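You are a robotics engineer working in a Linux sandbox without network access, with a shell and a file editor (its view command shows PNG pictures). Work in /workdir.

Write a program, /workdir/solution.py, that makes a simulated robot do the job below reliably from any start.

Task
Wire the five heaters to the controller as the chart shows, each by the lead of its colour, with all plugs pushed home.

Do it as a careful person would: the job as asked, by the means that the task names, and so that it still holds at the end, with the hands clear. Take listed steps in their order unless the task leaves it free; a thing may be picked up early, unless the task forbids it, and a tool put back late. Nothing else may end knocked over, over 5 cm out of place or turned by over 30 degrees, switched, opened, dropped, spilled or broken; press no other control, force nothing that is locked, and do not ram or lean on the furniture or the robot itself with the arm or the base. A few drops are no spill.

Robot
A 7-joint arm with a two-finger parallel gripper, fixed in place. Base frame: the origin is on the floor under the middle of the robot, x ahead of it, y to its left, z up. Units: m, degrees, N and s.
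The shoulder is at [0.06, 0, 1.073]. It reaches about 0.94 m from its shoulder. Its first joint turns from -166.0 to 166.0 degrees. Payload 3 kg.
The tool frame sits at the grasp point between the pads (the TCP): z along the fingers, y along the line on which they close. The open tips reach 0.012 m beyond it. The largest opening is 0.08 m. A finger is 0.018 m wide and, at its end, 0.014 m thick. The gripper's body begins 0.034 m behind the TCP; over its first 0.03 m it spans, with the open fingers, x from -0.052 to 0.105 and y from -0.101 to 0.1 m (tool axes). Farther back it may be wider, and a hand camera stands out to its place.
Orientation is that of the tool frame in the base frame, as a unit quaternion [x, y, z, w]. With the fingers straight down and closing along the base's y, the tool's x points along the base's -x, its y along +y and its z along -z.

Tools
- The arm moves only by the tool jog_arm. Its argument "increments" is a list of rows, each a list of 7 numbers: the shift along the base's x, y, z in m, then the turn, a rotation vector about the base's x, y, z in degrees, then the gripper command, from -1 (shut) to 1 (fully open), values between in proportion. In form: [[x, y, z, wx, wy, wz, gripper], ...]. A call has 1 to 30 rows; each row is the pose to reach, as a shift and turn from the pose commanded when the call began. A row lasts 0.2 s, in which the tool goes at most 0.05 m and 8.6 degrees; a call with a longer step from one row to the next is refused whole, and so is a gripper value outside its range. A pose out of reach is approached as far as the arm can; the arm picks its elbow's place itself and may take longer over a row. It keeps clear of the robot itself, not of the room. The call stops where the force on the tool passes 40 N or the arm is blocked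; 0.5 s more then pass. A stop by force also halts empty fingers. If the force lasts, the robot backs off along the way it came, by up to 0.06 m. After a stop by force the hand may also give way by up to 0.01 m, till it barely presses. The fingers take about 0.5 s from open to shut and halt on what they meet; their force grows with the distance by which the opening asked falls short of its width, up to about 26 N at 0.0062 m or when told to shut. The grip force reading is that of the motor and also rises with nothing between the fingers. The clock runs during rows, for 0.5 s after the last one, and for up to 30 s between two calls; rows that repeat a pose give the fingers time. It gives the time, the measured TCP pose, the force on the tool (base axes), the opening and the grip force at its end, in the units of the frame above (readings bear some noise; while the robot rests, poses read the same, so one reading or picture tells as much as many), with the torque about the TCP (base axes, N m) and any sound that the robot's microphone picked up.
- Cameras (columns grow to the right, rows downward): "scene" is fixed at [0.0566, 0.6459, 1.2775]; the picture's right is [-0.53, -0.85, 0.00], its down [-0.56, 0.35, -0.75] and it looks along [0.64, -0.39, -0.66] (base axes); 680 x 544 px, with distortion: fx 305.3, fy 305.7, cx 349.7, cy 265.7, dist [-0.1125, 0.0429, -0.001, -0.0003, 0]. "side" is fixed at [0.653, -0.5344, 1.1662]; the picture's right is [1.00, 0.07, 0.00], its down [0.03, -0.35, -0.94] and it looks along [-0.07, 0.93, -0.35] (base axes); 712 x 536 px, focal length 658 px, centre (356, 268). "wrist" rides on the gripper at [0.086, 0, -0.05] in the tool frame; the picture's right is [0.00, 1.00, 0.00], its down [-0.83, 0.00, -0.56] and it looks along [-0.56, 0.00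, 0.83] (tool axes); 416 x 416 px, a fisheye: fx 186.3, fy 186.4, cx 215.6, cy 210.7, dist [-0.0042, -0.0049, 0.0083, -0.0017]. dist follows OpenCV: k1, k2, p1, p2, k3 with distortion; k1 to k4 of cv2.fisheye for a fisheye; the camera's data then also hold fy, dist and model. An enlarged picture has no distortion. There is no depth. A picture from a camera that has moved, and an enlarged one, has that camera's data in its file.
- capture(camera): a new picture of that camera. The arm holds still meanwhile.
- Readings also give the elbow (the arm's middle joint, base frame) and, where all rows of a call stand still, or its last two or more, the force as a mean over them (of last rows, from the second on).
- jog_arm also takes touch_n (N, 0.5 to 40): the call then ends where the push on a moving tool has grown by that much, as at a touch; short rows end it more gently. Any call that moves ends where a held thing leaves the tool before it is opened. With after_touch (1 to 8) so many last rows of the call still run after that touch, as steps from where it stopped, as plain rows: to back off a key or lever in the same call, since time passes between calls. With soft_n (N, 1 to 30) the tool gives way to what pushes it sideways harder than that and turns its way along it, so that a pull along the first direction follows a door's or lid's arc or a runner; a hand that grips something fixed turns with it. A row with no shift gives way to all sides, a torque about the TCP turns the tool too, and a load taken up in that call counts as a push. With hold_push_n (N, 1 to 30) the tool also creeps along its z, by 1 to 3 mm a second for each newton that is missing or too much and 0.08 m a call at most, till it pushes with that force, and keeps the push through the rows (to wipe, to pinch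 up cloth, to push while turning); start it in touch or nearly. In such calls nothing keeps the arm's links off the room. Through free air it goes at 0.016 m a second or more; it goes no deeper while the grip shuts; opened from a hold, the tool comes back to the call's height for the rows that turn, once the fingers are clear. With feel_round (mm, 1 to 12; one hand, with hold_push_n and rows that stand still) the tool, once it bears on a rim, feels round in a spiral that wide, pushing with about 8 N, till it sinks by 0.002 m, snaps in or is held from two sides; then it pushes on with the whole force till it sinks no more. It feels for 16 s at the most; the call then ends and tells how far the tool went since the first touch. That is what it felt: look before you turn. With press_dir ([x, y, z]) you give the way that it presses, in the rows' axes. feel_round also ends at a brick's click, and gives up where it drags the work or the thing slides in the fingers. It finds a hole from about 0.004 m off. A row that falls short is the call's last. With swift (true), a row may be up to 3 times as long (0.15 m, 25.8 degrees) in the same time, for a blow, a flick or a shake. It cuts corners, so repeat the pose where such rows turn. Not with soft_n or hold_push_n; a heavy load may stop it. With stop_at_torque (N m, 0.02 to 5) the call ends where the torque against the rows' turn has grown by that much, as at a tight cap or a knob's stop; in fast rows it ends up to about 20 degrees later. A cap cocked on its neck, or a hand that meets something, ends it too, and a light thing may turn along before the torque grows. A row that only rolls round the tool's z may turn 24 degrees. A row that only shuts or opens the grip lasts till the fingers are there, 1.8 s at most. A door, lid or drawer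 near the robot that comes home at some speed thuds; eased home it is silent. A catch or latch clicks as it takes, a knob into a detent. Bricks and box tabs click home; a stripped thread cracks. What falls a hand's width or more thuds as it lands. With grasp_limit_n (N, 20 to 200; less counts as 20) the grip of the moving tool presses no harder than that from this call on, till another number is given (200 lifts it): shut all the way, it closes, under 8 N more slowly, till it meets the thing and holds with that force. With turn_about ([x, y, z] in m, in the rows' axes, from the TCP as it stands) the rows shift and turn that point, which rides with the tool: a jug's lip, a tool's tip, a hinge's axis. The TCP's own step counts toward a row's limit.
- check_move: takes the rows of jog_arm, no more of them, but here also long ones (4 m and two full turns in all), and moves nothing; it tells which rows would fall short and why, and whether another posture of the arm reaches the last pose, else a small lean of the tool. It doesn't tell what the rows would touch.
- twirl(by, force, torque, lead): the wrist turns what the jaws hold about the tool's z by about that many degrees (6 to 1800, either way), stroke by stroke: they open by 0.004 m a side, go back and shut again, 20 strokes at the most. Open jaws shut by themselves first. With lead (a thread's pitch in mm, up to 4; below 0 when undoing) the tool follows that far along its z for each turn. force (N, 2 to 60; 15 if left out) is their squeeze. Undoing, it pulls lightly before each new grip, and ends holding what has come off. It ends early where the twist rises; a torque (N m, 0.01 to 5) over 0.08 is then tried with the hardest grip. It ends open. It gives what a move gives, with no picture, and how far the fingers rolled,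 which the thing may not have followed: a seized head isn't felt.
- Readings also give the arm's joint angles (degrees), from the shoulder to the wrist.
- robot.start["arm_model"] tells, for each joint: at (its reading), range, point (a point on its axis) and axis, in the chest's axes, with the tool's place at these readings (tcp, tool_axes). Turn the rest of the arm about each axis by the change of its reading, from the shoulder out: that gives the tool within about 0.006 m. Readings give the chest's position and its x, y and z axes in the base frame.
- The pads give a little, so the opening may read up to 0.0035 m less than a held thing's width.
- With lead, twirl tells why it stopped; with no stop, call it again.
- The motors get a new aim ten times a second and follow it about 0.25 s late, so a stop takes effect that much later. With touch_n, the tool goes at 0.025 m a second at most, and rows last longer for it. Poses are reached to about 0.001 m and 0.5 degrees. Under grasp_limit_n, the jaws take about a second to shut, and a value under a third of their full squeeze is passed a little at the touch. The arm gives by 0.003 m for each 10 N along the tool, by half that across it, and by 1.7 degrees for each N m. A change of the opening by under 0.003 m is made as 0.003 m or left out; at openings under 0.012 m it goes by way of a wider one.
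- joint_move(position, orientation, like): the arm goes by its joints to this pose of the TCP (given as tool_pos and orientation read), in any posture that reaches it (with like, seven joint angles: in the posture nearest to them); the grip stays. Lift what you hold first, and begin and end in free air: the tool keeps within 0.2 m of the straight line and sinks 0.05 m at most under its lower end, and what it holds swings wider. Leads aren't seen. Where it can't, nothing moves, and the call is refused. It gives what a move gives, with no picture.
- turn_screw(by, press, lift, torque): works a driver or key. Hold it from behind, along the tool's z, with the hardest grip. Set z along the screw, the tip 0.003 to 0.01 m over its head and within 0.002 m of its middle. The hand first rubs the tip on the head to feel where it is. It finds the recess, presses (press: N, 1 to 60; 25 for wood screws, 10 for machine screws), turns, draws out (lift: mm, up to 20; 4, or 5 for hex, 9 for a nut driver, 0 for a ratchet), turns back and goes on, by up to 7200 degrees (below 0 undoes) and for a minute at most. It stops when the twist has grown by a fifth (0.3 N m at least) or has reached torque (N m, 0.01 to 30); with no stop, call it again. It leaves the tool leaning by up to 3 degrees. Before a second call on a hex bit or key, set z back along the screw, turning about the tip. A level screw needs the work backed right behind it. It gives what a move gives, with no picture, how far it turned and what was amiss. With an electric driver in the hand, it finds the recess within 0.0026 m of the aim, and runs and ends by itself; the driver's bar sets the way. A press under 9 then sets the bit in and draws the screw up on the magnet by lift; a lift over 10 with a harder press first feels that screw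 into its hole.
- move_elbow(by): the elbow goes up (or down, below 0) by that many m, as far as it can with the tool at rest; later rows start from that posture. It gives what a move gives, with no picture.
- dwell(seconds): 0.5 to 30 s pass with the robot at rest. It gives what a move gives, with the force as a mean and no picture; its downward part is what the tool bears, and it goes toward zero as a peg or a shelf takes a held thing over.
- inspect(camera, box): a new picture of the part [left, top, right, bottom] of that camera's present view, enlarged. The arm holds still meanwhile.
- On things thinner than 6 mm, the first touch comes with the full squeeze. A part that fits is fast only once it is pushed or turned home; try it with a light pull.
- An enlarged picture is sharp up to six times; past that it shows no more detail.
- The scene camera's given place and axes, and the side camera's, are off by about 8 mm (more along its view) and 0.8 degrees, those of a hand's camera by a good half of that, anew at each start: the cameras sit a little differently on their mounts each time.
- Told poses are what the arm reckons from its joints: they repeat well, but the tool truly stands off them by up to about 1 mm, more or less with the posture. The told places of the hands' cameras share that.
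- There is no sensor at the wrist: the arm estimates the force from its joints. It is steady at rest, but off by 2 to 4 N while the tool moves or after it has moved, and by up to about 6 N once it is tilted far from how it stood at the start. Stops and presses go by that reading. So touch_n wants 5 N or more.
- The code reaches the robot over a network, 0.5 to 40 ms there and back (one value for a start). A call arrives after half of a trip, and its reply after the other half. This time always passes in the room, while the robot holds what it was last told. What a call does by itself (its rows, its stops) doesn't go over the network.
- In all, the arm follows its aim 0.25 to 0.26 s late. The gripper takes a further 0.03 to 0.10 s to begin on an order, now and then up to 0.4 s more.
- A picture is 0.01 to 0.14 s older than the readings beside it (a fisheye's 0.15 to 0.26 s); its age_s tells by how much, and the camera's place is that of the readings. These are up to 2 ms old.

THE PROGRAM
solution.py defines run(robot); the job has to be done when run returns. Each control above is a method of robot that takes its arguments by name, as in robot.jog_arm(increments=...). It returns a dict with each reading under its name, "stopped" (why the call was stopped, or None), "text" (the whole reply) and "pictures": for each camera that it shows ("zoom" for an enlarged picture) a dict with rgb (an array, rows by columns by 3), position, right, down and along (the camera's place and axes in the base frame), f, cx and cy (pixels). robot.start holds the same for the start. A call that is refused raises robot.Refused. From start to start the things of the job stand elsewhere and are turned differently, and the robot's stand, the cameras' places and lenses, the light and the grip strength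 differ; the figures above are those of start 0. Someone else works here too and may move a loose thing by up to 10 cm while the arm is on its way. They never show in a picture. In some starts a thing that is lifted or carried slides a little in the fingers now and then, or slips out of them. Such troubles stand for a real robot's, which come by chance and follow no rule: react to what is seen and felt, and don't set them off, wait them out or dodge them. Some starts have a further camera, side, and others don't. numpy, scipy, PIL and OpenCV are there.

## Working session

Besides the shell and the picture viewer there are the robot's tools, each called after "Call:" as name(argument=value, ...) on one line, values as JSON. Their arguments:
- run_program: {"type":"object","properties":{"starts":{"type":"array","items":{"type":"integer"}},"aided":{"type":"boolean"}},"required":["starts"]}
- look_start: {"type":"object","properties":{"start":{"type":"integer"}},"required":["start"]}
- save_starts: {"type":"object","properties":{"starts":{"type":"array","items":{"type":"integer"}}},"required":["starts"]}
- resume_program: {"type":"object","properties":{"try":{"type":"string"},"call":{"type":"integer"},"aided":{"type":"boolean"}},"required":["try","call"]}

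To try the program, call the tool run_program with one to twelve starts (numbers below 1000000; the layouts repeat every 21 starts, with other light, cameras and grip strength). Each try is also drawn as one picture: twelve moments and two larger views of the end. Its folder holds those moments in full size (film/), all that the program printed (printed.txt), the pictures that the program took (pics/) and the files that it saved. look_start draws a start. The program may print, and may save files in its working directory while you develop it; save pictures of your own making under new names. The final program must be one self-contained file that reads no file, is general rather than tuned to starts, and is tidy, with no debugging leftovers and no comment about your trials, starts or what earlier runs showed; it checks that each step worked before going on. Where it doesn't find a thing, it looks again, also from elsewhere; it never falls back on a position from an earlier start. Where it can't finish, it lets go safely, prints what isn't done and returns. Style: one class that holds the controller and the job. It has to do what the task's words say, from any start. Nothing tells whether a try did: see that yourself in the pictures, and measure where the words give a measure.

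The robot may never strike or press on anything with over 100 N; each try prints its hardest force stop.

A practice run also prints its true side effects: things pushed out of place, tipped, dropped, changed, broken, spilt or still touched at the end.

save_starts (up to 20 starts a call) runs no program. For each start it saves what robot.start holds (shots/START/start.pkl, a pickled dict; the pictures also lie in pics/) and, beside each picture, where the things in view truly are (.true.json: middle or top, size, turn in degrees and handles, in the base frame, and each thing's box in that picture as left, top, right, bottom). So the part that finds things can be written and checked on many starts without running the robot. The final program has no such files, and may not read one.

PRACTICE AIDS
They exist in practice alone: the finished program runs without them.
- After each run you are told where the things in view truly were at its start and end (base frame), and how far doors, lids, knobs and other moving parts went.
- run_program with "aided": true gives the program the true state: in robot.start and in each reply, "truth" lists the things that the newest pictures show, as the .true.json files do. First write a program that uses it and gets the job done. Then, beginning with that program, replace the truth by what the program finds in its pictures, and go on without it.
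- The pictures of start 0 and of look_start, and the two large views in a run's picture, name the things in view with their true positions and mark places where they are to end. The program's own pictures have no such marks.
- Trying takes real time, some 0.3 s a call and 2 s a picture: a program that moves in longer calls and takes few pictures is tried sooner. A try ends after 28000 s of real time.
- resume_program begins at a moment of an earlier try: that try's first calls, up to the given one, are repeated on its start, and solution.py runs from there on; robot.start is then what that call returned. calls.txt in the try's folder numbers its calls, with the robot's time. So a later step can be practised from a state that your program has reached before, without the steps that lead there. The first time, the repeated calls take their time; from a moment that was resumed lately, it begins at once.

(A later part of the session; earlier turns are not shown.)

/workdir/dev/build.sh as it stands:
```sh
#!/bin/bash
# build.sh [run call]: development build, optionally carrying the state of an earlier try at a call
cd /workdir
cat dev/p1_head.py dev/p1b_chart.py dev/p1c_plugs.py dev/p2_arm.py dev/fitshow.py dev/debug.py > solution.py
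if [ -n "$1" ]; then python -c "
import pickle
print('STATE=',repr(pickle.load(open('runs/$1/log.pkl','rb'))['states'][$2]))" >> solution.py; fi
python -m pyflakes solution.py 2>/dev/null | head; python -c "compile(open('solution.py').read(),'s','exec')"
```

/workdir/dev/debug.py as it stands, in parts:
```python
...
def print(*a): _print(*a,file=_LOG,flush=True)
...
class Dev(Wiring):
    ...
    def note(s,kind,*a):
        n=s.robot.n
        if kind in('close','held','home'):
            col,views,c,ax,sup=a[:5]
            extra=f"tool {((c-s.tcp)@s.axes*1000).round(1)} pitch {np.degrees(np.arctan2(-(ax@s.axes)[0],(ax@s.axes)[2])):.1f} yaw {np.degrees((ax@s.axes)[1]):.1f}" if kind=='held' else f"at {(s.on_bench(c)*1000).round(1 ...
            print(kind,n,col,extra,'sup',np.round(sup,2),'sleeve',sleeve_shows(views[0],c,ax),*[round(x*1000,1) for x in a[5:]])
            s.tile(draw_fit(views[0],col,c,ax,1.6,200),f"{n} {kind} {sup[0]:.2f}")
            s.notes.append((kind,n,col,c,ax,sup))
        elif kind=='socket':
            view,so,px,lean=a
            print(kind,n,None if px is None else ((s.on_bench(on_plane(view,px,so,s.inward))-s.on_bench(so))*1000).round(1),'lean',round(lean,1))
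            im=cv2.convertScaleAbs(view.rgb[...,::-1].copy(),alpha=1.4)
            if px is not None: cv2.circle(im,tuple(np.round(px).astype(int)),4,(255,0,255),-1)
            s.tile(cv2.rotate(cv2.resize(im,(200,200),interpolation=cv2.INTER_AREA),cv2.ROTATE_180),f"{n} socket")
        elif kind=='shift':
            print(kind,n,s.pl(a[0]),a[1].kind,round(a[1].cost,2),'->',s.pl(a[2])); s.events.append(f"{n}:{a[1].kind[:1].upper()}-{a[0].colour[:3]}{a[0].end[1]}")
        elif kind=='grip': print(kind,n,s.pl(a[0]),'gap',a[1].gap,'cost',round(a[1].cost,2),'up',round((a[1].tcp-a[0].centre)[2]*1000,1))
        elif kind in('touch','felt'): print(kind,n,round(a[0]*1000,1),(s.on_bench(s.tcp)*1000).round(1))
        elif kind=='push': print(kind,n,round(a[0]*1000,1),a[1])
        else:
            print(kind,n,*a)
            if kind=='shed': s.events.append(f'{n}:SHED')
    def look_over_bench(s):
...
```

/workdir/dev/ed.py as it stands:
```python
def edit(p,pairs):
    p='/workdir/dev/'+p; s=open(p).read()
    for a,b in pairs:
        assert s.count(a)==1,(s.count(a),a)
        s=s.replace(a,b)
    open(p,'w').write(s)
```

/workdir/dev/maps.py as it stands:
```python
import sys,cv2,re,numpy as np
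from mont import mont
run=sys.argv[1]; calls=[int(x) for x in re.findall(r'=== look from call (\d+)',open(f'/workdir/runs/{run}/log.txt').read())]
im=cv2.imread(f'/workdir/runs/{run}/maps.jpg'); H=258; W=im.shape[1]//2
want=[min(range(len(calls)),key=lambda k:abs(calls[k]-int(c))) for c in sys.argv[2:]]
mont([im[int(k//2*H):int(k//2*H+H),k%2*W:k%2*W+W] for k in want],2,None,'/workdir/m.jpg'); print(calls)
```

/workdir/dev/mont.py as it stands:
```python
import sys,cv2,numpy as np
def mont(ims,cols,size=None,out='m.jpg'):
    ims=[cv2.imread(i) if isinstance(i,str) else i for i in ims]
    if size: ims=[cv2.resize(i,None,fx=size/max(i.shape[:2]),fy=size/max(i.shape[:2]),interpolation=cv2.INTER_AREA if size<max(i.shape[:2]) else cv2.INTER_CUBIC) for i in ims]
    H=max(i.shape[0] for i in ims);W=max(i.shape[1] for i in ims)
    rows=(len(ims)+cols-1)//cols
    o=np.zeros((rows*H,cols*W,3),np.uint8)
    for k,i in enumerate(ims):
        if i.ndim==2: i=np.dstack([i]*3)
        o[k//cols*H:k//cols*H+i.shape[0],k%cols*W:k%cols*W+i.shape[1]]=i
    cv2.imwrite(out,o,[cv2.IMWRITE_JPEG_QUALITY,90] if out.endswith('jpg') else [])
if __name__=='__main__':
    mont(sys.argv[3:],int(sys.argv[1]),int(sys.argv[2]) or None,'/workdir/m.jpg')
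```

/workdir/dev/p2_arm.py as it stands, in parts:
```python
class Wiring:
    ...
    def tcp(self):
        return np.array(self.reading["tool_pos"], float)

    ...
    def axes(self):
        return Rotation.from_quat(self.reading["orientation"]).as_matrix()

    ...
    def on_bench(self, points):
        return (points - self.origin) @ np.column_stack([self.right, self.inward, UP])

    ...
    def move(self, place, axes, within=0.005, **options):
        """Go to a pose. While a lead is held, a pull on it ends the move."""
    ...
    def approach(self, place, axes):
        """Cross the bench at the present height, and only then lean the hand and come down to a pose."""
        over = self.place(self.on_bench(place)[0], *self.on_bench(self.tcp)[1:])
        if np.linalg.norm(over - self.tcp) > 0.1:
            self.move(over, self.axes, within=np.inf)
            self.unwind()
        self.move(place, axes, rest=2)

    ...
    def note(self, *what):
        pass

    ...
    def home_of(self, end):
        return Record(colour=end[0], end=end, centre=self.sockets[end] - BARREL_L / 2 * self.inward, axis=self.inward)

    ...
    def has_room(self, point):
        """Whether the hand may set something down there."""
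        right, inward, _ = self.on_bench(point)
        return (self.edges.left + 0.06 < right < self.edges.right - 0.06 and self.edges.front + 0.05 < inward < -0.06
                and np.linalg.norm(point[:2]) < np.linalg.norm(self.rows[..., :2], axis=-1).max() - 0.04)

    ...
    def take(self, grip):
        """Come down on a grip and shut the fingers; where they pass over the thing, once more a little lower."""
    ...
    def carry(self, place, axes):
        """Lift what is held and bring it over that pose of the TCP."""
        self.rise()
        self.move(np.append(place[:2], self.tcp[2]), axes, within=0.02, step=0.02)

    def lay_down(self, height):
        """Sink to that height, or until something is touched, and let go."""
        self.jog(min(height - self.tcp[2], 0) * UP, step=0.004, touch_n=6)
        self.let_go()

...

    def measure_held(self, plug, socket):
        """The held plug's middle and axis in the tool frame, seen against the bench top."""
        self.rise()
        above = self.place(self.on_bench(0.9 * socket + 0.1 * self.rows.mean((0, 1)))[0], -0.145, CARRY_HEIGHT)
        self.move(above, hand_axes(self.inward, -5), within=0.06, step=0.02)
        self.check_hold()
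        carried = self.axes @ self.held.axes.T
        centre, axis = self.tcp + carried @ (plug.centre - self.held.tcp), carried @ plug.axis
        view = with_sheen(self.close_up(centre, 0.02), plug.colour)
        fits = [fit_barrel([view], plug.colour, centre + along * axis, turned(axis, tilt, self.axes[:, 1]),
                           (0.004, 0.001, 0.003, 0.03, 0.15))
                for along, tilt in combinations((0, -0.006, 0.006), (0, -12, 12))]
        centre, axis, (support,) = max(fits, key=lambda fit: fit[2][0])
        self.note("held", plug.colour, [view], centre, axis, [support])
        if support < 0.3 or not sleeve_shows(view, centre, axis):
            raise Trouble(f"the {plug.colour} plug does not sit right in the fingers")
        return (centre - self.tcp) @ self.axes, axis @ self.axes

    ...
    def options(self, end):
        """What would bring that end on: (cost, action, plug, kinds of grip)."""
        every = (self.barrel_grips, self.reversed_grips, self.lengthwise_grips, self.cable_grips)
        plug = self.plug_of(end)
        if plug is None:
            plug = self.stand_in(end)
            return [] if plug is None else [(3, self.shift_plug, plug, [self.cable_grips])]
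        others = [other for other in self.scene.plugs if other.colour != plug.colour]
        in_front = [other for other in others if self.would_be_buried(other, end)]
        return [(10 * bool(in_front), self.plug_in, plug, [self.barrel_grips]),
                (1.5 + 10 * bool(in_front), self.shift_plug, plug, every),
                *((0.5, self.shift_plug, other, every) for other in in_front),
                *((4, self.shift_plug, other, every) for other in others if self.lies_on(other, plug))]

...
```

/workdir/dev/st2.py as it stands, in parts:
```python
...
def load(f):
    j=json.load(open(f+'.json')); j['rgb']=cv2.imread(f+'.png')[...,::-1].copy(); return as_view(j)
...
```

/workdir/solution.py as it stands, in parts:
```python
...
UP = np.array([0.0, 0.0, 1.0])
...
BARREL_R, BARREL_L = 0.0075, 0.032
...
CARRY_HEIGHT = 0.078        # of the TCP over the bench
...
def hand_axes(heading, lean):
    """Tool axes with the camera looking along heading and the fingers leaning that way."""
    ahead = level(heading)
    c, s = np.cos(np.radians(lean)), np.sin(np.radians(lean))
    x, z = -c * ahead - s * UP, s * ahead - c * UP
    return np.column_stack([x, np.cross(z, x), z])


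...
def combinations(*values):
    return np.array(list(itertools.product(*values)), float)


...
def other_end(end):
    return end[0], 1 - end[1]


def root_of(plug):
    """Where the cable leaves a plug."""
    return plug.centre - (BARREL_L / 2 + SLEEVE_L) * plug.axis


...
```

View /workdir/m.jpg

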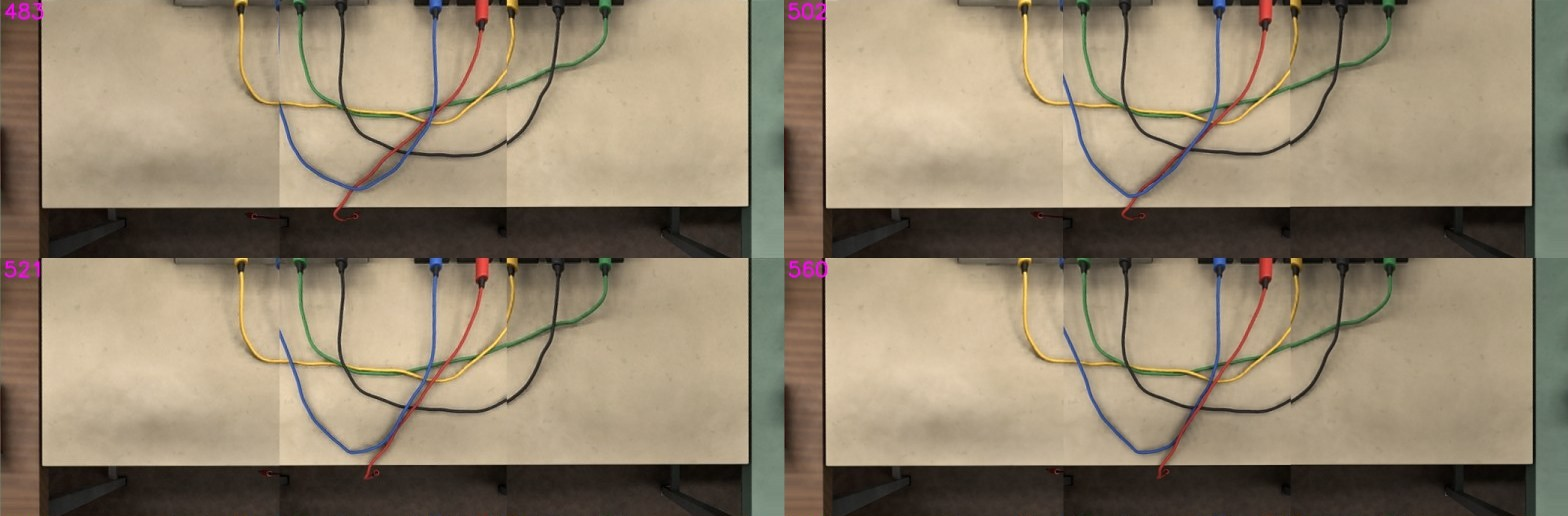

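```bash
cd /workdir; python - <<'P'
import pickle
for r in ('031_start0','031_start66','031_start70'):
    k=sorted(pickle.load(open(f'runs/{r}/log.pkl','rb'))['states']); print(r,[x for x in k if 400<x<560])
P
grep -E "#(48[7-9]|49[0-5]|54[5-9]|55[0-2]) " runs/031_start0/log.txt | cut -c1-130; grep -n "^CABLE" dev/p1_head.py; grep -n "def find_cable" -A24 dev/p1c_plugs.py
```

```text
031_start0 [423, 445, 476, 496, 514, 534, 554]
031_start66 [427, 449, 480, 500, 519, 538, 558]
031_start70 [422, 442, 464, 495, 515, 533, 551]
   #487 t865.5 d[0.5, 0.4, -50.7] w[0, 0, 0]  p[103.1, -256.7, 36.4] F[0, 0, 1] g0.0195 q[45, 26, -6, 138, 10, 16, 21] ['stops so 
   #488 t867.2 d[0.0, -0.3, -21.8] w[0, 0, 0] {'touch_n': 6} p[103.3, -257.1, 15.2] F[-1, -1, 3] g0.0195 q[44, 30, -5, 137, 11, 14
   #489 t868.4 d[-0.2, 0.0, -4.6] w[0, 0, 0] {'touch_n': 6} p[103.2, -257.2, 15.2] F[-1, -1, 3] g0.0195 q[44, 30, -5, 137, 11, 14,
   #490 t869.1 d[0.0, 0.0, 0.7] w[0, 0, 0]  p[103.2, -257.2, 15.5] F[-1, -1, 2] g0.0195 q[44, 29, -5, 137, 11, 14, 20] ['stops so 
   #491 t870.5 d[0.0, 0.0, 0.0] w[0, 0, 0]  p[103.2, -257.0, 15.8] F[-1, 0, 2] g0.0031 q[44, 29, -5, 138, 11, 14, 20] ['stops so f
   #492 t873.5 d[0.0, 0.0, 62.2] w[0, 0, 0] {'touch_n': 14} p[103.2, -257.4, 77.4] F[1, 0, 0] g0.0028 q[46, 19, -8, 140, 8, 21, 23
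   #493 t877.0 d[63.9, 35.5, 0.0] w[0, 0, -60] {'touch_n': 14} p[166.2, -220.1, 77.2] F[-4, 2, 1] g0.0028 q[52, 26, -19, 130, 19, 
   #494 t880.7 d[0.0, 0.0, -61.7] w[0, 0, 0] {'touch_n': 6} p[166.3, -219.9, 17.8] F[-4, 1, 6] g0.0028 q[47, 34, -14, 128, 24, 20,
   #495 t882.9 d[0.0, 0.0, 0.0] w[0, 0, 0]  p[165.5, -219.8, 19.1] F[-1, -1, 2] g0.0195 q[48, 34, -14, 128, 24, 21, 65] ['stops so
   #545 t976.0 d[-0.6, 0.3, -51.5] w[0, 0, 0]  p[168.3, -229.8, 36.7] F[-1, -1, 2] g0.0201 q[40, 30, -8, 131, 11, 20, 5] ['stops s
   #546 t977.7 d[0.2, -0.9, -22.1] w[0, 0, 0] {'touch_n': 6} p[168.1, -230.8, 15.2] F[1, 0, 1] g0.0201 q[38, 33, -6, 130, 12, 17, 
   #547 t979.2 d[0.3, 0.1, -4.6] w[0, 0, 0] {'touch_n': 6} p[168.5, -230.6, 11.4] F[-1, -1, 3] g0.0201 q[39, 33, -7, 130, 12, 17, 
   #548 t980.5 d[0.0, 0.0, 0.0] w[0, 0, 0]  p[168.1, -230.4, 11.4] F[-1, -1, 4] g0.0034 q[39, 33, -7, 130, 12, 17, 5] ['stops so f
   #549 t983.7 d[0.0, 0.0, 66.6] w[0, 0, 0] {'touch_n': 14} p[168.7, -230.6, 76.3] F[2, 2, 0] g0.0034 q[41, 24, -10, 133, 9, 24, 7
   #550 t986.3 d[-276.2, 62.8, 0.0] w[0, 0, 0] {'touch_n': 14} p[134.8, -216.2, 77.8] F[5, 7, -3] g0.0034 q[44, 24, -9, 132, 8, 24
   #551 t988.3 d[33.7, -14.4, 0.0] w[0, 1, 0] {'touch_n': 14} p[166.2, -231.7, 77.3] F[1, 3, -1] g0.0034 q[41, 23, -9, 133, 8, 24,
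   #552 t992.2 d[0.0, 0.0, -65.9] w[0, 0, 0] {'touch_n': 6} p[165.9, -232.2, 11.4] F[0, 0, 4] g0.0034 q[38, 33, -6, 130, 11, 18, 5
28:CABLE_R, CABLE_L = 0.002, 0.52
119:def find_cable(points, share):
120-    """Places along a cable in a colour map, each with the way that it runs there."""
121-    ridge = cv2.GaussianBlur(share, (0, 0), 1.5)
122-    found = []
123-    for y, x in sorted(np.argwhere(ridge > 0.4), key=lambda p: -ridge[p[0], p[1]]):
124-        if ridge[y, x] > 0:
125-            window = np.s_[max(y - 9, 0):y + 10, max(x - 9, 0):x + 10]
126-            near = points[window][share[window] > 0.4]
127-            ridge[window] = 0
128-            if len(near) > 30:
129-                _, spread, ways = np.linalg.svd(near - near.mean(0), full_matrices=False)
130-                if spread[0] > 2 * spread[1]:
131-                    found.append((near.mean(0), ways[0]))
132-    return found
133-
134-
135-def frame_about(axis):
136-    """Rows: the axis, the level direction to its left, and the one above it."""
137-    left = unit(np.cross(UP, axis))
138-    return np.array([axis, left, np.cross(axis, left)])
139-
140-
141-def outline(view, centre, axis):
142-    """Points all along a barrel's outline (in its own frame), their pixels and outward normals."""
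143-    turn = np.linspace(0, 2 * np.pi, 48, endpoint=False)
```

```bash
cd /workdir/dev; python - <<'P'
from ed import edit
edit('p2_arm.py',[
("""    def measure_held(self, plug, socket):
""","""    def haul_in(self, plug, grip):
        \"\"\"Draw a lead that hangs over the bench's edge as far from there as its other end allows.\"\"\"
        self.tried.append(np.append(grip.tcp[:2], self.origin[2] + BARREL_R))
        places = [self.place(*place) for place in combinations(np.arange(self.edges.left, self.edges.right, 0.02),
                                                               np.arange(-0.2, -0.11, 0.02), [CARRY_HEIGHT])]
        places = [place for place in places if self.has_room(place) and np.linalg.norm(place - grip.tcp) < 0.45]
        if other_end(plug.end) in self.seated:
            root = root_of(self.home_of(other_end(plug.end)))
            places = [place for place in places if np.linalg.norm(place - root) < np.linalg.norm(grip.tcp - root)]
        place = max(places, key=lambda place: np.linalg.norm(place - plug.centre), default=grip.tcp)
        self.note("haul", self.on_bench(grip.tcp), self.on_bench(place))
        self.approach(grip.tcp + 0.075 * UP, grip.axes)
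        self.take(grip)
        self.carry(place, hand_axes(-grip.axes[:, 0], 0))
        self.lay_down(grip.tcp[2] + 0.01)

    def measure_held(self, plug, socket):
"""),
("""            return [] if plug is None else [(3, self.shift_plug, plug, [self.cable_grips])]
""","""            if plug is None:
                return []
            hangs = self.on_bench(plug.centre)[1] < self.edges.front
            return [(3, self.haul_in if hangs else self.shift_plug, plug, [self.cable_grips])]
""")])
edit('debug.py',[("""            if kind=='shed': s.events.append(f'{n}:SHED')""","""            if kind in('shed','haul'): s.events.append(f'{n}:{kind.upper()}')""")])
P
./build.sh 031_start0 476; echo "MOST_STEPS=8" >> ../solution.py
```

```text
(no output)
```

Call:
resume_program(try="031_start0", call=476)

```text
start 0: the program ran to its end; ended at 1291 s after 187 calls; force stops 1, the hardest at 40 N; side effects: none; picture: runs/045_start0/film.png
truly, at the start (base frame, m): red lead middle [0.465, 0.365, 0.733]; red plug middle [0.253, 0.568, 0.737], turned -134.0 degrees; red plug middle [0.68, 0.164, 0.737], turned 47.0 degrees; yellow lead middle [0.551, 0.434, 0.733]; yellow plug middle [0.318, 0.611, 0.737], turned -128.0 degrees; yellow plug middle [0.795, 0.272, 0.737], turned 52.0 degrees; blue lead middle [0.554, 0.222, 0.733]; blue plug middle [0.34, 0.424, 0.737], turned 48.0 degrees; blue plug middle [0.768, 0.021, 0.737], turned 49.0 degrees; green lead middle [0.656, 0.336, 0.733]; green plug middle [0.455, 0.547, 0.737], turned 51.0 degrees; green plug middle [0.862, 0.131, 0.737], turned -136.0 degrees; black lead middle [0.585, 0.289, 0.733]; black plug middle [0.371, 0.491, 0.737], turned -134.0 degrees; black plug middle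 [0.801, 0.09, 0.737], turned 47.0 degrees
truly, at the end (base frame, m): red lead middle [0.518, 0.405, 0.75]; red plug middle [0.478, 0.612, 0.766], turned 134.0 degrees; red plug middle [0.742, 0.348, 0.76], turned 136.0 degrees; yellow lead middle [0.566, 0.363, 0.74]; yellow plug middle [0.513, 0.577, 0.766], turned -45.0 degrees; yellow plug middle [0.783, 0.308, 0.76], turned 137.0 degrees; blue lead middle [0.553, 0.335, 0.747]; blue plug middle [0.548, 0.541, 0.766], turned -44.0 degrees; blue plug middle [0.7, 0.389, 0.76], turned -58.0 degrees; green lead middle [0.637, 0.305, 0.741]; green plug middle [0.584, 0.506, 0.766], turned -44.0 degrees; green plug middle [0.865, 0.225, 0.76], turned -46.0 degrees; black lead middle [0.615, 0.277, 0.743]; black plug middle [0.619, 0.471, 0.766], turned -43.0 degrees; black plug middle [0.824, 0.266, 0.76], turned -45.0 degrees
Traceback (most recent call last):
  File "solution.py", line 1574, in wire
    try: super().wire()
         ~~~~~~~~~~~~^^
  File "solution.py", line 1477, in wire
    raise Trouble("too many attempts failed")
<run_path>.Trouble: too many attempts failed

real 493 cpu 11 seated 10 9:HAUL 17:lead was caught or lost on way 30:HAUL 39:lead was caught or lost on way 51:HAUL 60:lead was caught or lost on way 72:HAUL 80:lead was caught or lost on way 93:HAUL 106:SHED 119:HAUL 169:press-red1
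```

```bash
cd /workdir; grep -E "^haul|^home|^plugs|#(1[5-9]|3[7-9]|5[89]|60|79|80|10[0-9]|12[6-9]|130) " runs/045_start0/log.txt | cut -c1-112 | sed -E 's/ q\[.*//' | head -50; cd dev; python maps.py 045_start0 2 22 44 65 85 112 133 >/dev/null
```

```text
plugs 
haul 9 [ 0.1032 -0.257   0.0126] [ 0.514 -0.12   0.078]
   #15 t879.8 d[0.0, 0.0, 0.0] w[0, 0, 0]  p[103.6, -256.8, 15.9] F[0, 0, 2] g0.0031
   #16 t882.9 d[0.0, 0.0, 62.1] w[0, 0, 0] {'touch_n': 14} p[103.5, -257.3, 77.0] F[0, 0, -1] g0.0028
   #17 t887.1 d[410.5, 137.3, 0.0] w[0, 0, 0] {'touch_n': 14} p[177.3, -223.6, 78.6] F[-6, 6, 0] g0.0034
   #18 t890.9 d[-73.9, -33.2, 0.0] w[-1, 0, 0] {'touch_n': 14} p[106.2, -259.5, 78.3] F[1, 0, 2] g0.0028
   #19 t894.6 d[0.0, 0.0, -62.6] w[0, 0, 0] {'touch_n': 6} p[105.9, -259.5, 16.3] F[-1, 0, 3] g0.0031
plugs 
haul 30 [ 0.1309 -0.2453  0.0126] [ 0.494 -0.12   0.078]
   #37 t929.2 d[0.0, 0.0, 0.0] w[0, 0, 0]  p[131.0, -245.1, 12.3] F[-1, 0, 0] g0.0034
   #38 t932.4 d[0.0, 0.0, 65.7] w[0, 0, 0] {'touch_n': 14} p[131.4, -245.1, 77.5] F[1, 0, -2] g0.0034
   #39 t937.5 d[362.6, 125.1, 0.0] w[0, 0, 0] {'touch_n': 14} p[224.7, -206.3, 77.4] F[-6, 5, -1] g0.0034
plugs 
haul 51 [ 0.1561 -0.2228  0.0126] [ 0.454 -0.12   0.078]
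   #58 t980.4 d[0.0, 0.0, 0.0] w[0, 0, 0]  p[156.5, -223.4, 12.4] F[-1, 1, 1] g0.0034
   #59 t983.5 d[0.0, 0.0, 65.6] w[0, 0, 0] {'touch_n': 14} p[156.6, -222.6, 77.6] F[1, 1, 0] g0.0034
   #60 t990.3 d[297.5, 102.6, 0.0] w[0, 0, 0] {'touch_n': 14} p[285.3, -171.2, 75.7] F[-7, 2, 0] g0.0034
plugs 
haul 72 [ 0.2076 -0.1836  0.0126] [ 0.394 -0.12   0.078]
   #79 t1034.7 d[0.0, 0.0, 62.5] w[0, 0, 0] {'touch_n': 14} p[208.3, -181.6, 77.6] F[1, 6, -4] g0.0034
   #80 t1040.0 d[185.8, 61.6, 0.0] w[0, 0, 0] {'touch_n': 14} p[303.9, -143.9, 75.6] F[-5, 5, -2] g0.0034
plugs 
haul 93 [ 0.2057 -0.258   0.0126] [ 0.474 -0.12   0.078]
   #100 t1084.0 d[0.0, 0.0, 0.0] w[0, 0, 0]  p[206.5, -258.3, 12.2] F[-1, 0, 0] g0.0031
   #101 t1087.1 d[0.0, 0.0, 65.8] w[0, 0, 0] {'touch_n': 14} p[206.5, -258.2, 77.5] F[0, 1, -1] g0.0031
   #102 t1099.7 d[267.5, 138.2, 0.0] w[0, 0, 0] {'touch_n': 14} p[470.7, -118.9, 76.3] F[-8, 1, -1] g0.0031
   #103 t1103.0 d[0.0, 0.0, -53.7] w[0, 0, 0] {'touch_n': 6} p[473.4, -119.4, 24.1] F[-2, 1, 1] g0.0034
   #104 t1104.3 d[0.0, 0.0, 0.0] w[0, 0, 0]  p[474.4, -120.1, 23.9] F[0, 0, 1] g0.0205
   #105 t1107.0 d[0.0, 0.0, 54.1] w[0, 0, 0] {'touch_n': 9} p[472.7, -119.7, 77.4] F[-2, 0, 0] g0.0208
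   #106 t1109.5 d[1.6, -80.3, 192.6] w[0, 0, 0] {'touch_n': 9} p[466.3, -132.7, 110.2] F[-6, 1, -2] g0.0214
   #107 t1113.9 d[-90.3, 22.7, -32.2] w[0, 0, 0] {'touch_n': 14} p[378.9, -110.5, 78.7] F[1, -1, 1] g0.0201
   #108 t1115.5 d[0.0, 0.0, 0.0] w[0, 0, 0]  p[378.9, -110.6, 78.9] F[1, -1, 1] g0.08
   #109 t1117.8 d[0.0, 0.0, 0.0] w[0, 0, 63] {'touch_n': 14} p[378.1, -111.1, 79.1] F[1, 0, 0] g0.08
plugs 
haul 119 [ 0.3792 -0.2562  0.0126] [ 0.054 -0.12   0.078]
   #126 t1153.9 d[0.0, 0.0, 0.7] w[0, 0, 0]  p[378.5, -255.6, 11.4] F[0, -1, 0] g0.0201
   #127 t1155.2 d[0.0, 0.0, 0.0] w[0, 0, 0]  p[378.5, -255.6, 11.4] F[0, -1, 0] g0.0031
   #128 t1158.4 d[0.0, 0.0, 66.6] w[0, 0, 0] {'touch_n': 14} p[378.4, -256.0, 78.1] F[0, 0, -2] g0.0031
   #129 t1173.0 d[-324.3, 136.0, 0.0] w[0, 0, 0] {'touch_n': 14} p[55.2, -119.9, 78.6] F[4, 0, -1] g0.0031
   #130 t1176.3 d[0.0, 0.0, -56.0] w[0, 0, 0] {'touch_n': 6} p[54.6, -119.9, 22.2] F[1, 0, 2] g0.0031
plugs red0 [-114, -144, 7] 105
home 165 black at [388.4 -13.3  30.2] yaw 0.0 pitch -0.0 sup [0.69] sleeve True 1.2
home 166 blue at [214.8 -14.5  29.6] yaw 0.4 pitch 0.0 sup [0.86] sleeve True 0.2
home 167 green at [446.2 -13.7  30.4] yaw -0.0 pitch -0.0 sup [0.78] sleeve True 0.8
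home 168 red at [273.2 -30.6  29.8] yaw 1.0 pitch -0.0 sup [0.91] sleeve True -16.0
home 169 yellow at [330.5 -13.7  30. ] yaw 0.0 pitch -0.0 sup [0.9] sleeve True 0.8
home 180 black at [ 99.8 -14.1  36.3] yaw -0.0 pitch -0.0 sup [0.88] sleeve True 1.9
home 181 blue at [ -0.1 -15.   35.8] yaw 0.3 pitch -0.0 sup [0.9] sleeve True 1.0
home 182 green at [ 49.6 -14.4  36. ] yaw 0.0 pitch -0.0 sup [0.84] sleeve True 1.6
home 183 red at [-100.6  -14.7   35.4] yaw 0.0 pitch 0.0 sup [0.88] sleeve True 1.2
```

View /workdir/m.jpg

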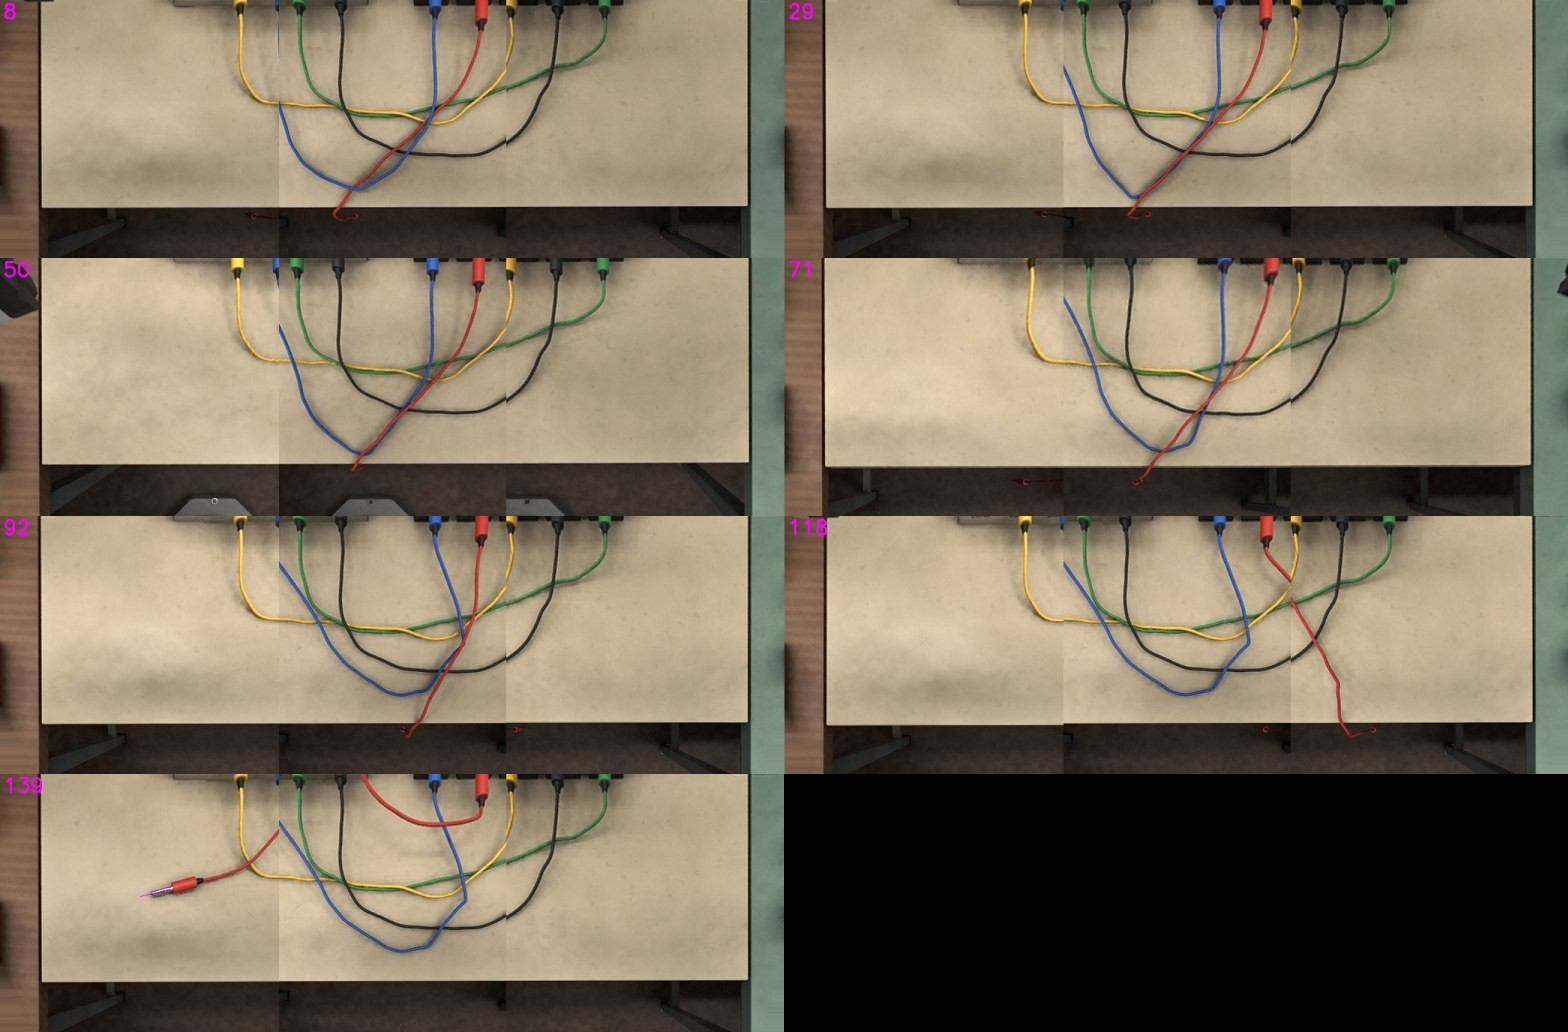

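```bash
cd /workdir/dev; ./build.sh 031_start66 480; echo "MOST_STEPS=14" >> ../solution.py
```

```text
(no output)
```

Call:
resume_program(try="031_start66", call=480)

```text
start 66: the program ran to its end; ended at 1120 s after 114 calls; force stops 0; side effects: none; picture: runs/046_start66/film.png
truly, at the start (base frame, m): red lead middle [0.464, 0.341, 0.733]; red plug middle [0.253, 0.546, 0.737], turned -134.0 degrees; red plug middle [0.677, 0.138, 0.737], turned 47.0 degrees; yellow lead middle [0.583, 0.372, 0.733]; yellow plug middle [0.376, 0.581, 0.737], turned -136.0 degrees; yellow plug middle [0.79, 0.163, 0.737], turned 59.0 degrees; blue lead middle [0.505, 0.257, 0.733]; blue plug middle [0.293, 0.461, 0.737], turned 47.0 degrees; blue plug middle [0.718, 0.054, 0.737], turned 49.0 degrees; green lead middle [0.602, 0.446, 0.733]; green plug middle [0.391, 0.651, 0.737], turned 46.0 degrees; green plug middle [0.811, 0.24, 0.737], turned -135.0 degrees; black lead middle [0.633, 0.283, 0.733]; black plug middle [0.411, 0.476, 0.737], turned -131.0 degrees; black plug middle [0.856, 0.092, 0.737], turned 50.0 degrees
truly, at the end (base frame, m): red lead middle [0.52, 0.416, 0.751]; red plug middle [0.478, 0.612, 0.766], turned -46.0 degrees; red plug middle [0.741, 0.348, 0.76], turned 137.0 degrees; yellow lead middle [0.572, 0.355, 0.741]; yellow plug middle [0.513, 0.577, 0.766], turned -46.0 degrees; yellow plug middle [0.783, 0.307, 0.76], turned -50.0 degrees; blue lead middle [0.567, 0.345, 0.748]; blue plug middle [0.549, 0.542, 0.766], turned 33.0 degrees; blue plug middle [0.701, 0.389, 0.76], turned 135.0 degrees; green lead middle [0.634, 0.295, 0.743]; green plug middle [0.584, 0.506, 0.766], turned -43.0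 degrees; green plug middle [0.865, 0.225, 0.76], turned -45.0 degrees; black lead middle [0.634, 0.283, 0.745]; black plug middle [0.619, 0.471, 0.766], turned -44.0 degrees; black plug middle [0.824, 0.266, 0.76], turned -45.0 degrees
real 363 cpu 10 seated 10 9:HAUL 21:SHED 34:HAUL 83:press-yellow1
```

```bash
cd /workdir/dev; ./build.sh 031_start70 495; echo "MOST_STEPS=14" >> ../solution.py
```

```text
(no output)
```

Call:
resume_program(try="031_start70", call=495)

```text
start 70: the program ran to its end; ended at 1761 s after 346 calls; force stops 0; side effects: none; picture: runs/047_start70/film.png
truly, at the start (base frame, m): red lead middle [0.458, 0.347, 0.733]; red plug middle [0.256, 0.56, 0.737], turned -137.0 degrees; red plug middle [0.682, 0.162, 0.737], turned 61.0 degrees; yellow lead middle [0.557, 0.427, 0.733]; yellow plug middle [0.353, 0.638, 0.737], turned -137.0 degrees; yellow plug middle [0.774, 0.229, 0.737], turned 58.0 degrees; blue lead middle [0.456, 0.291, 0.733]; blue plug middle [0.253, 0.5, 0.737], turned -129.0 degrees; blue plug middle [0.659, 0.079, 0.737], turned 44.0 degrees; green lead middle [0.619, 0.323, 0.733]; green plug middle [0.398, 0.517, 0.737], turned 49.0 degrees; green plug middle [0.838, 0.126, 0.737], turned -132.0 degrees; black lead middle [0.536, 0.237, 0.733]; black plug middle [0.31, 0.423, 0.738], turned -113.0 degrees; black plug middle [0.756, 0.044, 0.737], turned 50.0 degrees; scrap tray middle [0.071, 0.646, 0.745], turned -45.0 degrees
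truly, at the end (base frame, m): red lead middle [0.528, 0.405, 0.772]; red plug middle [0.36, 0.342, 0.737], turned -20.0 degrees; red plug middle [0.705, 0.312, 0.76], turned 133.0 degrees; yellow lead middle [0.536, 0.35, 0.747]; yellow plug middle [0.478, 0.542, 0.766], turned -44.0 degrees; yellow plug middle [0.738, 0.262, 0.759], turned -47.0 degrees; blue lead middle [0.509, 0.309, 0.745]; blue plug middle [0.513, 0.506, 0.766], turned -14.0 degrees; blue plug middle [0.665, 0.354, 0.76], turned 137.0 degrees; green lead middle [0.607, 0.25, 0.741]; green plug middle [0.549, 0.471, 0.766], turned -44.0 degrees; green plug middle [0.829, 0.19, 0.76], turned -45.0 degrees; black lead middle [0.636, 0.257, 0.751]; black plug middle [0.584, 0.436, 0.766], turned -44.0 degrees; black plug middle [0.788, 0.231, 0.76], turned -45.0 degrees
Traceback (most recent call last):
  File "solution.py", line 1574, in wire
    try: super().wire()
         ~~~~~~~~~~~~^^
  File "solution.py", line 1477, in wire
    raise Trouble("too many attempts failed")
<run_path>.Trouble: too many attempts failed

real 1677 cpu 21 seated 9 9:HAUL 30:HAUL 44:SHED 57:HAUL 70:SHED 83:HAUL 97:SHED 110:HAUL 123:SHED 136:HAUL 150:SHED 163:HAUL 184:HAUL 198:SHED 211:HAUL 219:lead was caught or lost on way 232:HAUL 241:lead was caught or lost on way 246:SHED 260:HAUL 268:fingers did not take hold 278:HAUL 290:SHED 302:HAUL 316:SHED 334:R-red0
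```

```bash
cd /workdir; grep -E "^haul|^shed" runs/047_start70/log.txt | cut -c1-80 | head -12; cd dev; python maps.py 047_start70 2 23 50 76 156 177 295 322 >/dev/null
```

```text
haul 9 [ 0.0552 -0.255   0.0142] [ 0.492 -0.18   0.078]
haul 30 [ 0.4345 -0.2579  0.0142] [ 0.032 -0.12   0.078]
shed 44 -135 [ 0.0377 -0.14    0.1257] [2.3, -0.6, -1.0]
haul 57 [ 0.1211 -0.2572  0.0142] [ 0.512 -0.12   0.078]
shed 70 45 [ 0.5037 -0.1428  0.1346] [-3.9, 4.6, -3.7]
haul 83 [ 0.3969 -0.2582  0.0142] [ 0.052 -0.12   0.078]
shed 97 -135 [ 0.058  -0.1418  0.1277] [2.5, 0.0, -1.8]
haul 110 [ 0.1387 -0.2579  0.0142] [ 0.492 -0.12   0.078]
shed 123 45 [ 0.4871 -0.1513  0.1563] [-3.4, 4.0, -3.9]
haul 136 [ 0.3756 -0.2589  0.0142] [ 0.052 -0.12   0.078]
shed 150 -135 [ 0.0615 -0.1346  0.1108] [5.0, -3.0, -2.9]
haul 163 [ 0.1449 -0.2565  0.0142] [ 0.492 -0.12   0.078]
```

View /workdir/m.jpg

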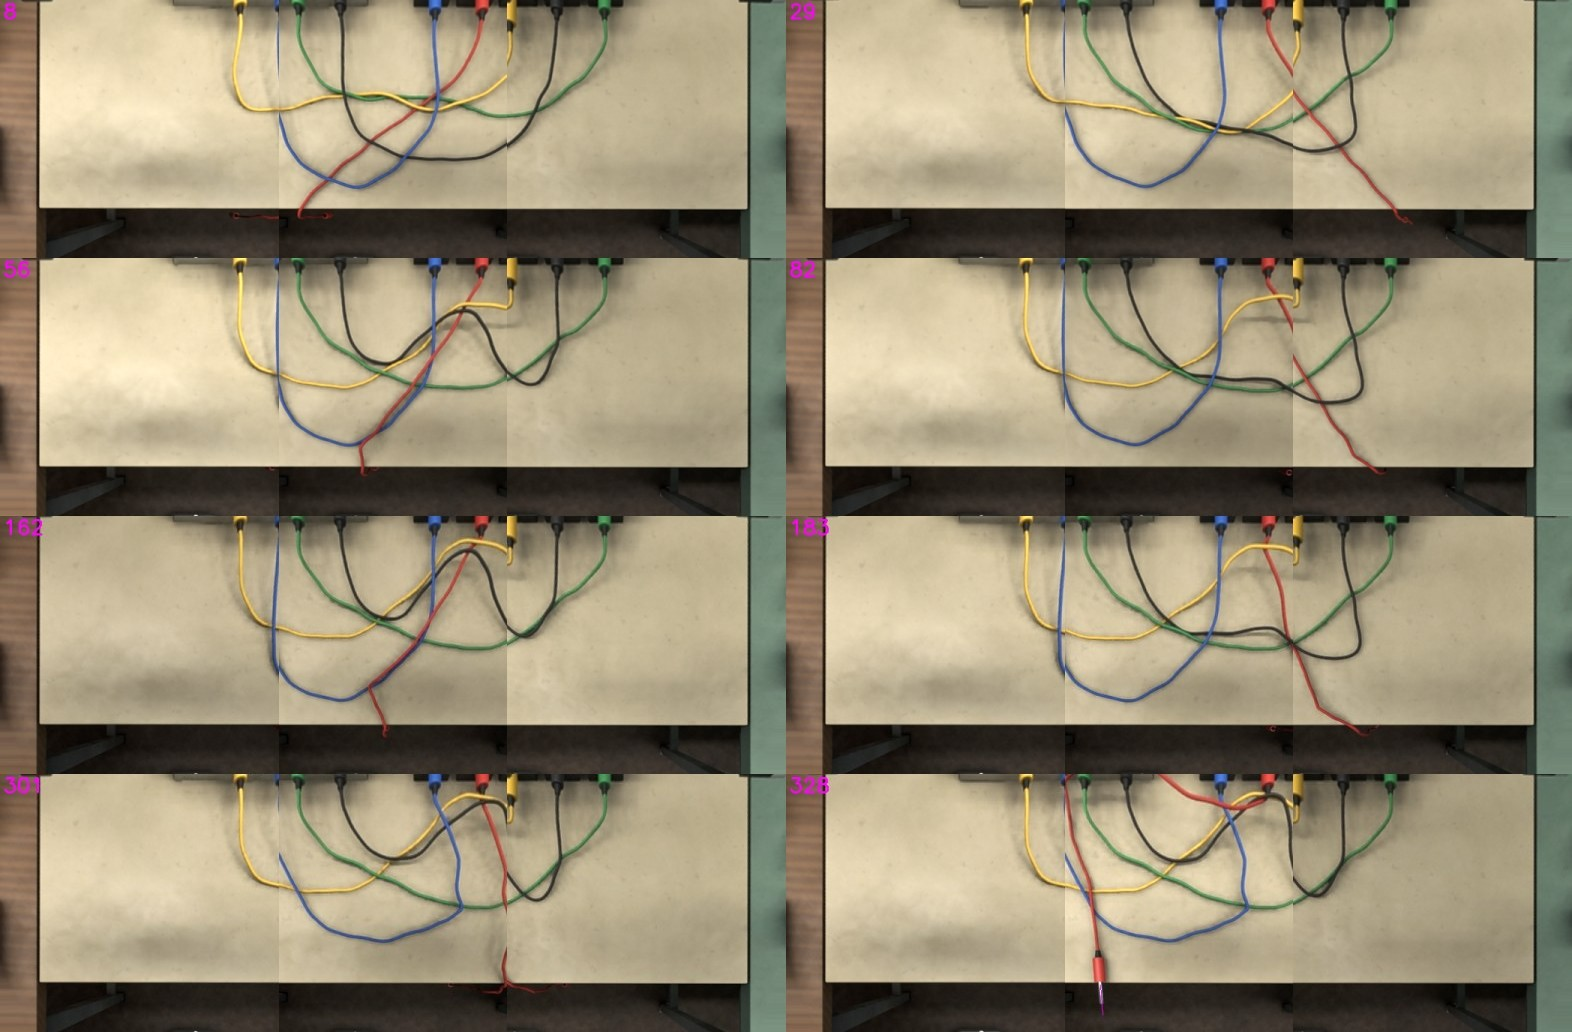

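```bash
cd /workdir/dev; python - <<'P'
import re
s=open('p2_arm.py').read()
a=s.index("    def haul_in("); b=s.index("    def measure_held(")
s=s[:a]+'''    def haul_in(self, plug, grip):
        """Lift a lead that hangs over the bench's edge as high as its other end allows, and lay it along the bench."""
        self.tried.append(np.append(grip.tcp[:2], self.origin[2] + BARREL_R))
        mate = other_end(plug.end)
        anchor = self.place(self.on_bench(grip.tcp)[0], -0.08)
        length = 0.3
        if mate in self.seated:
            anchor = root_of(self.home_of(mate))
            length = 0.95 * np.linalg.norm(grip.tcp - anchor)
        across = np.sign((self.rows.mean((0, 1)) - anchor) @ self.right) * self.right
        self.note("haul", self.on_bench(grip.tcp), self.on_bench(anchor), length)
        self.approach(grip.tcp + 0.075 * UP, grip.axes)
        self.take(grip)
        self.move(anchor + length * UP, hand_axes(-grip.axes[:, 0], 0), within=0.1, step=0.02)
        self.move(self.place(self.on_bench(anchor + 0.8 * length * across)[0], -0.13, CARRY_HEIGHT), self.axes,
                  step=0.02)
        self.lay_down(grip.tcp[2] + 0.01)

'''+s[b:]
open('p2_arm.py','w').write(s)
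P
./build.sh 031_start70 495; echo "MOST_STEPS=7" >> ../solution.py
```

```text
(no output)
```

Call:
resume_program(try="031_start70", call=495)

```text
start 70: the program ran to its end; ended at 1098 s after 102 calls; force stops 0; side effects: none; picture: runs/048_start70/film.png
truly, at the start (base frame, m): red lead middle [0.458, 0.347, 0.733]; red plug middle [0.256, 0.56, 0.737], turned -137.0 degrees; red plug middle [0.682, 0.162, 0.737], turned 61.0 degrees; yellow lead middle [0.557, 0.427, 0.733]; yellow plug middle [0.353, 0.638, 0.737], turned -137.0 degrees; yellow plug middle [0.774, 0.229, 0.737], turned 58.0 degrees; blue lead middle [0.456, 0.291, 0.733]; blue plug middle [0.253, 0.5, 0.737], turned -129.0 degrees; blue plug middle [0.659, 0.079, 0.737], turned 44.0 degrees; green lead middle [0.619, 0.323, 0.733]; green plug middle [0.398, 0.517, 0.737], turned 49.0 degrees; green plug middle [0.838, 0.126, 0.737], turned -132.0 degrees; black lead middle [0.536, 0.237, 0.733]; black plug middle [0.31, 0.423, 0.738], turned -113.0 degrees; black plug middle [0.756, 0.044, 0.737], turned 50.0 degrees; scrap tray middle [0.071, 0.646, 0.745], turned -45.0 degrees
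truly, at the end (base frame, m): red lead middle [0.486, 0.352, 0.747]; red plug middle [0.442, 0.577, 0.766], turned -45.0 degrees; red plug middle [0.706, 0.313, 0.76], turned 136.0 degrees; yellow lead middle [0.522, 0.343, 0.745]; yellow plug middle [0.478, 0.542, 0.766], turned -45.0 degrees; yellow plug middle [0.747, 0.272, 0.76], turned -47.0 degrees; blue lead middle [0.473, 0.334, 0.742]; blue plug middle [0.513, 0.506, 0.766], turned -18.0 degrees; blue plug middle [0.665, 0.354, 0.76], turned 137.0 degrees; green lead middle [0.603, 0.251, 0.741]; green plug middle [0.549, 0.471, 0.766], turned -44.0 degrees; green plug middle [0.829, 0.19, 0.76], turned -45.0 degrees; black lead middle [0.606, 0.227, 0.744]; black plug middle [0.584, 0.436, 0.766], turned -45.0 degrees; black plug middle [0.788, 0.231, 0.76], turned -45.0 degrees
real 412 cpu 13 seated 10 9:HAUL 22:SHED 63:press-yellow1 78:press-red0
```

```bash
cd /workdir/dev; ./build.sh 031_start66 480; echo "MOST_STEPS=9" >> ../solution.py
```

```text
(no output)
```

Call:
resume_program(try="031_start66", call=480)

```text
start 66: the program ran to its end; ended at 1058 s after 88 calls; force stops 0; side effects: none; picture: runs/049_start66/film.png
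truly, at the start (base frame, m): red lead middle [0.464, 0.341, 0.733]; red plug middle [0.253, 0.546, 0.737], turned -134.0 degrees; red plug middle [0.677, 0.138, 0.737], turned 47.0 degrees; yellow lead middle [0.583, 0.372, 0.733]; yellow plug middle [0.376, 0.581, 0.737], turned -136.0 degrees; yellow plug middle [0.79, 0.163, 0.737], turned 59.0 degrees; blue lead middle [0.505, 0.257, 0.733]; blue plug middle [0.293, 0.461, 0.737], turned 47.0 degrees; blue plug middle [0.718, 0.054, 0.737], turned 49.0 degrees; green lead middle [0.602, 0.446, 0.733]; green plug middle [0.391, 0.651, 0.737], turned 46.0 degrees; green plug middle [0.811, 0.24, 0.737], turned -135.0 degrees; black lead middle [0.633, 0.283, 0.733]; black plug middle [0.411, 0.476, 0.737], turned -131.0 degrees; black plug middle [0.856, 0.092, 0.737], turned 50.0 degrees
truly, at the end (base frame, m): red lead middle [0.515, 0.41, 0.752]; red plug middle [0.478, 0.612, 0.766], turned -46.0 degrees; red plug middle [0.742, 0.349, 0.76], turned 136.0 degrees; yellow lead middle [0.572, 0.355, 0.74]; yellow plug middle [0.513, 0.577, 0.766], turned -47.0 degrees; yellow plug middle [0.783, 0.308, 0.76], turned -51.0 degrees; blue lead middle [0.551, 0.346, 0.749]; blue plug middle [0.549, 0.542, 0.766], turned 35.0 degrees; blue plug middle [0.701, 0.389, 0.76], turned 136.0 degrees; green lead middle [0.634, 0.296, 0.743]; green plug middle [0.584, 0.506, 0.766], turned -43.0 degrees; green plug middle [0.865, 0.225, 0.76], turned -45.0 degrees; black lead middle [0.634, 0.281, 0.745]; black plug middle [0.619, 0.471, 0.766], turned -44.0 degrees; black plug middle [0.824, 0.266, 0.76], turned -45.0 degrees
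real 278 cpu 12 seated 10 9:HAUL 57:press-yellow1
```

```bash
cd /workdir/dev; ./build.sh 031_start0 476; echo "MOST_STEPS=10" >> ../solution.py
```

```text
(no output)
```

Call:
resume_program(try="031_start0", call=476)

```text
start 0: the program ran to its end; ended at 1428 s after 229 calls; force stops 0; side effects: none; picture: runs/050_start0/film.png
truly, at the start (base frame, m): red lead middle [0.465, 0.365, 0.733]; red plug middle [0.253, 0.568, 0.737], turned -134.0 degrees; red plug middle [0.68, 0.164, 0.737], turned 47.0 degrees; yellow lead middle [0.551, 0.434, 0.733]; yellow plug middle [0.318, 0.611, 0.737], turned -128.0 degrees; yellow plug middle [0.795, 0.272, 0.737], turned 52.0 degrees; blue lead middle [0.554, 0.222, 0.733]; blue plug middle [0.34, 0.424, 0.737], turned 48.0 degrees; blue plug middle [0.768, 0.021, 0.737], turned 49.0 degrees; green lead middle [0.656, 0.336, 0.733]; green plug middle [0.455, 0.547, 0.737], turned 51.0 degrees; green plug middle [0.862, 0.131, 0.737], turned -136.0 degrees; black lead middle [0.585, 0.289, 0.733]; black plug middle [0.371, 0.491, 0.737], turned -134.0 degrees; black plug middle [0.801, 0.09, 0.737], turned 47.0 degrees
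truly, at the end (base frame, m): red lead middle [0.603, 0.39, 0.762]; red plug middle [0.557, 0.229, 0.741], turned -18.0 degrees; red plug middle [0.742, 0.349, 0.76], turned 134.0 degrees; yellow lead middle [0.57, 0.36, 0.74]; yellow plug middle [0.513, 0.577, 0.766], turned -45.0 degrees; yellow plug middle [0.783, 0.308, 0.76], turned 137.0 degrees; blue lead middle [0.575, 0.333, 0.754]; blue plug middle [0.548, 0.541, 0.766], turned -44.0 degrees; blue plug middle [0.701, 0.389, 0.76], turned -47.0 degrees; green lead middle [0.637, 0.305, 0.741]; green plug middle [0.584, 0.506, 0.766], turned -44.0 degrees; green plug middle [0.865, 0.225, 0.76], turned -45.0 degrees; black lead middle [0.618, 0.277, 0.742]; black plug middle [0.619, 0.471, 0.766], turned -43.0 degrees; black plug middle [0.824, 0.267, 0.76], turned -45.0 degrees
Traceback (most recent call last):
  File "solution.py", line 1576, in wire
    try: super().wire()
         ~~~~~~~~~~~~^^
  File "solution.py", line 1479, in wire
    raise Trouble("too many attempts failed")
<run_path>.Trouble: too many attempts failed

real 1132 cpu 16 seated 9 9:HAUL 16:lead was caught or lost on way 30:HAUL 38:lead was caught or lost on way 51:HAUL 59:lead was caught or lost on way 71:HAUL 80:lead was caught or lost on way 84:SHED 98:HAUL 111:SHED 143:C-red1 193:HAUL 214:HAUL
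```

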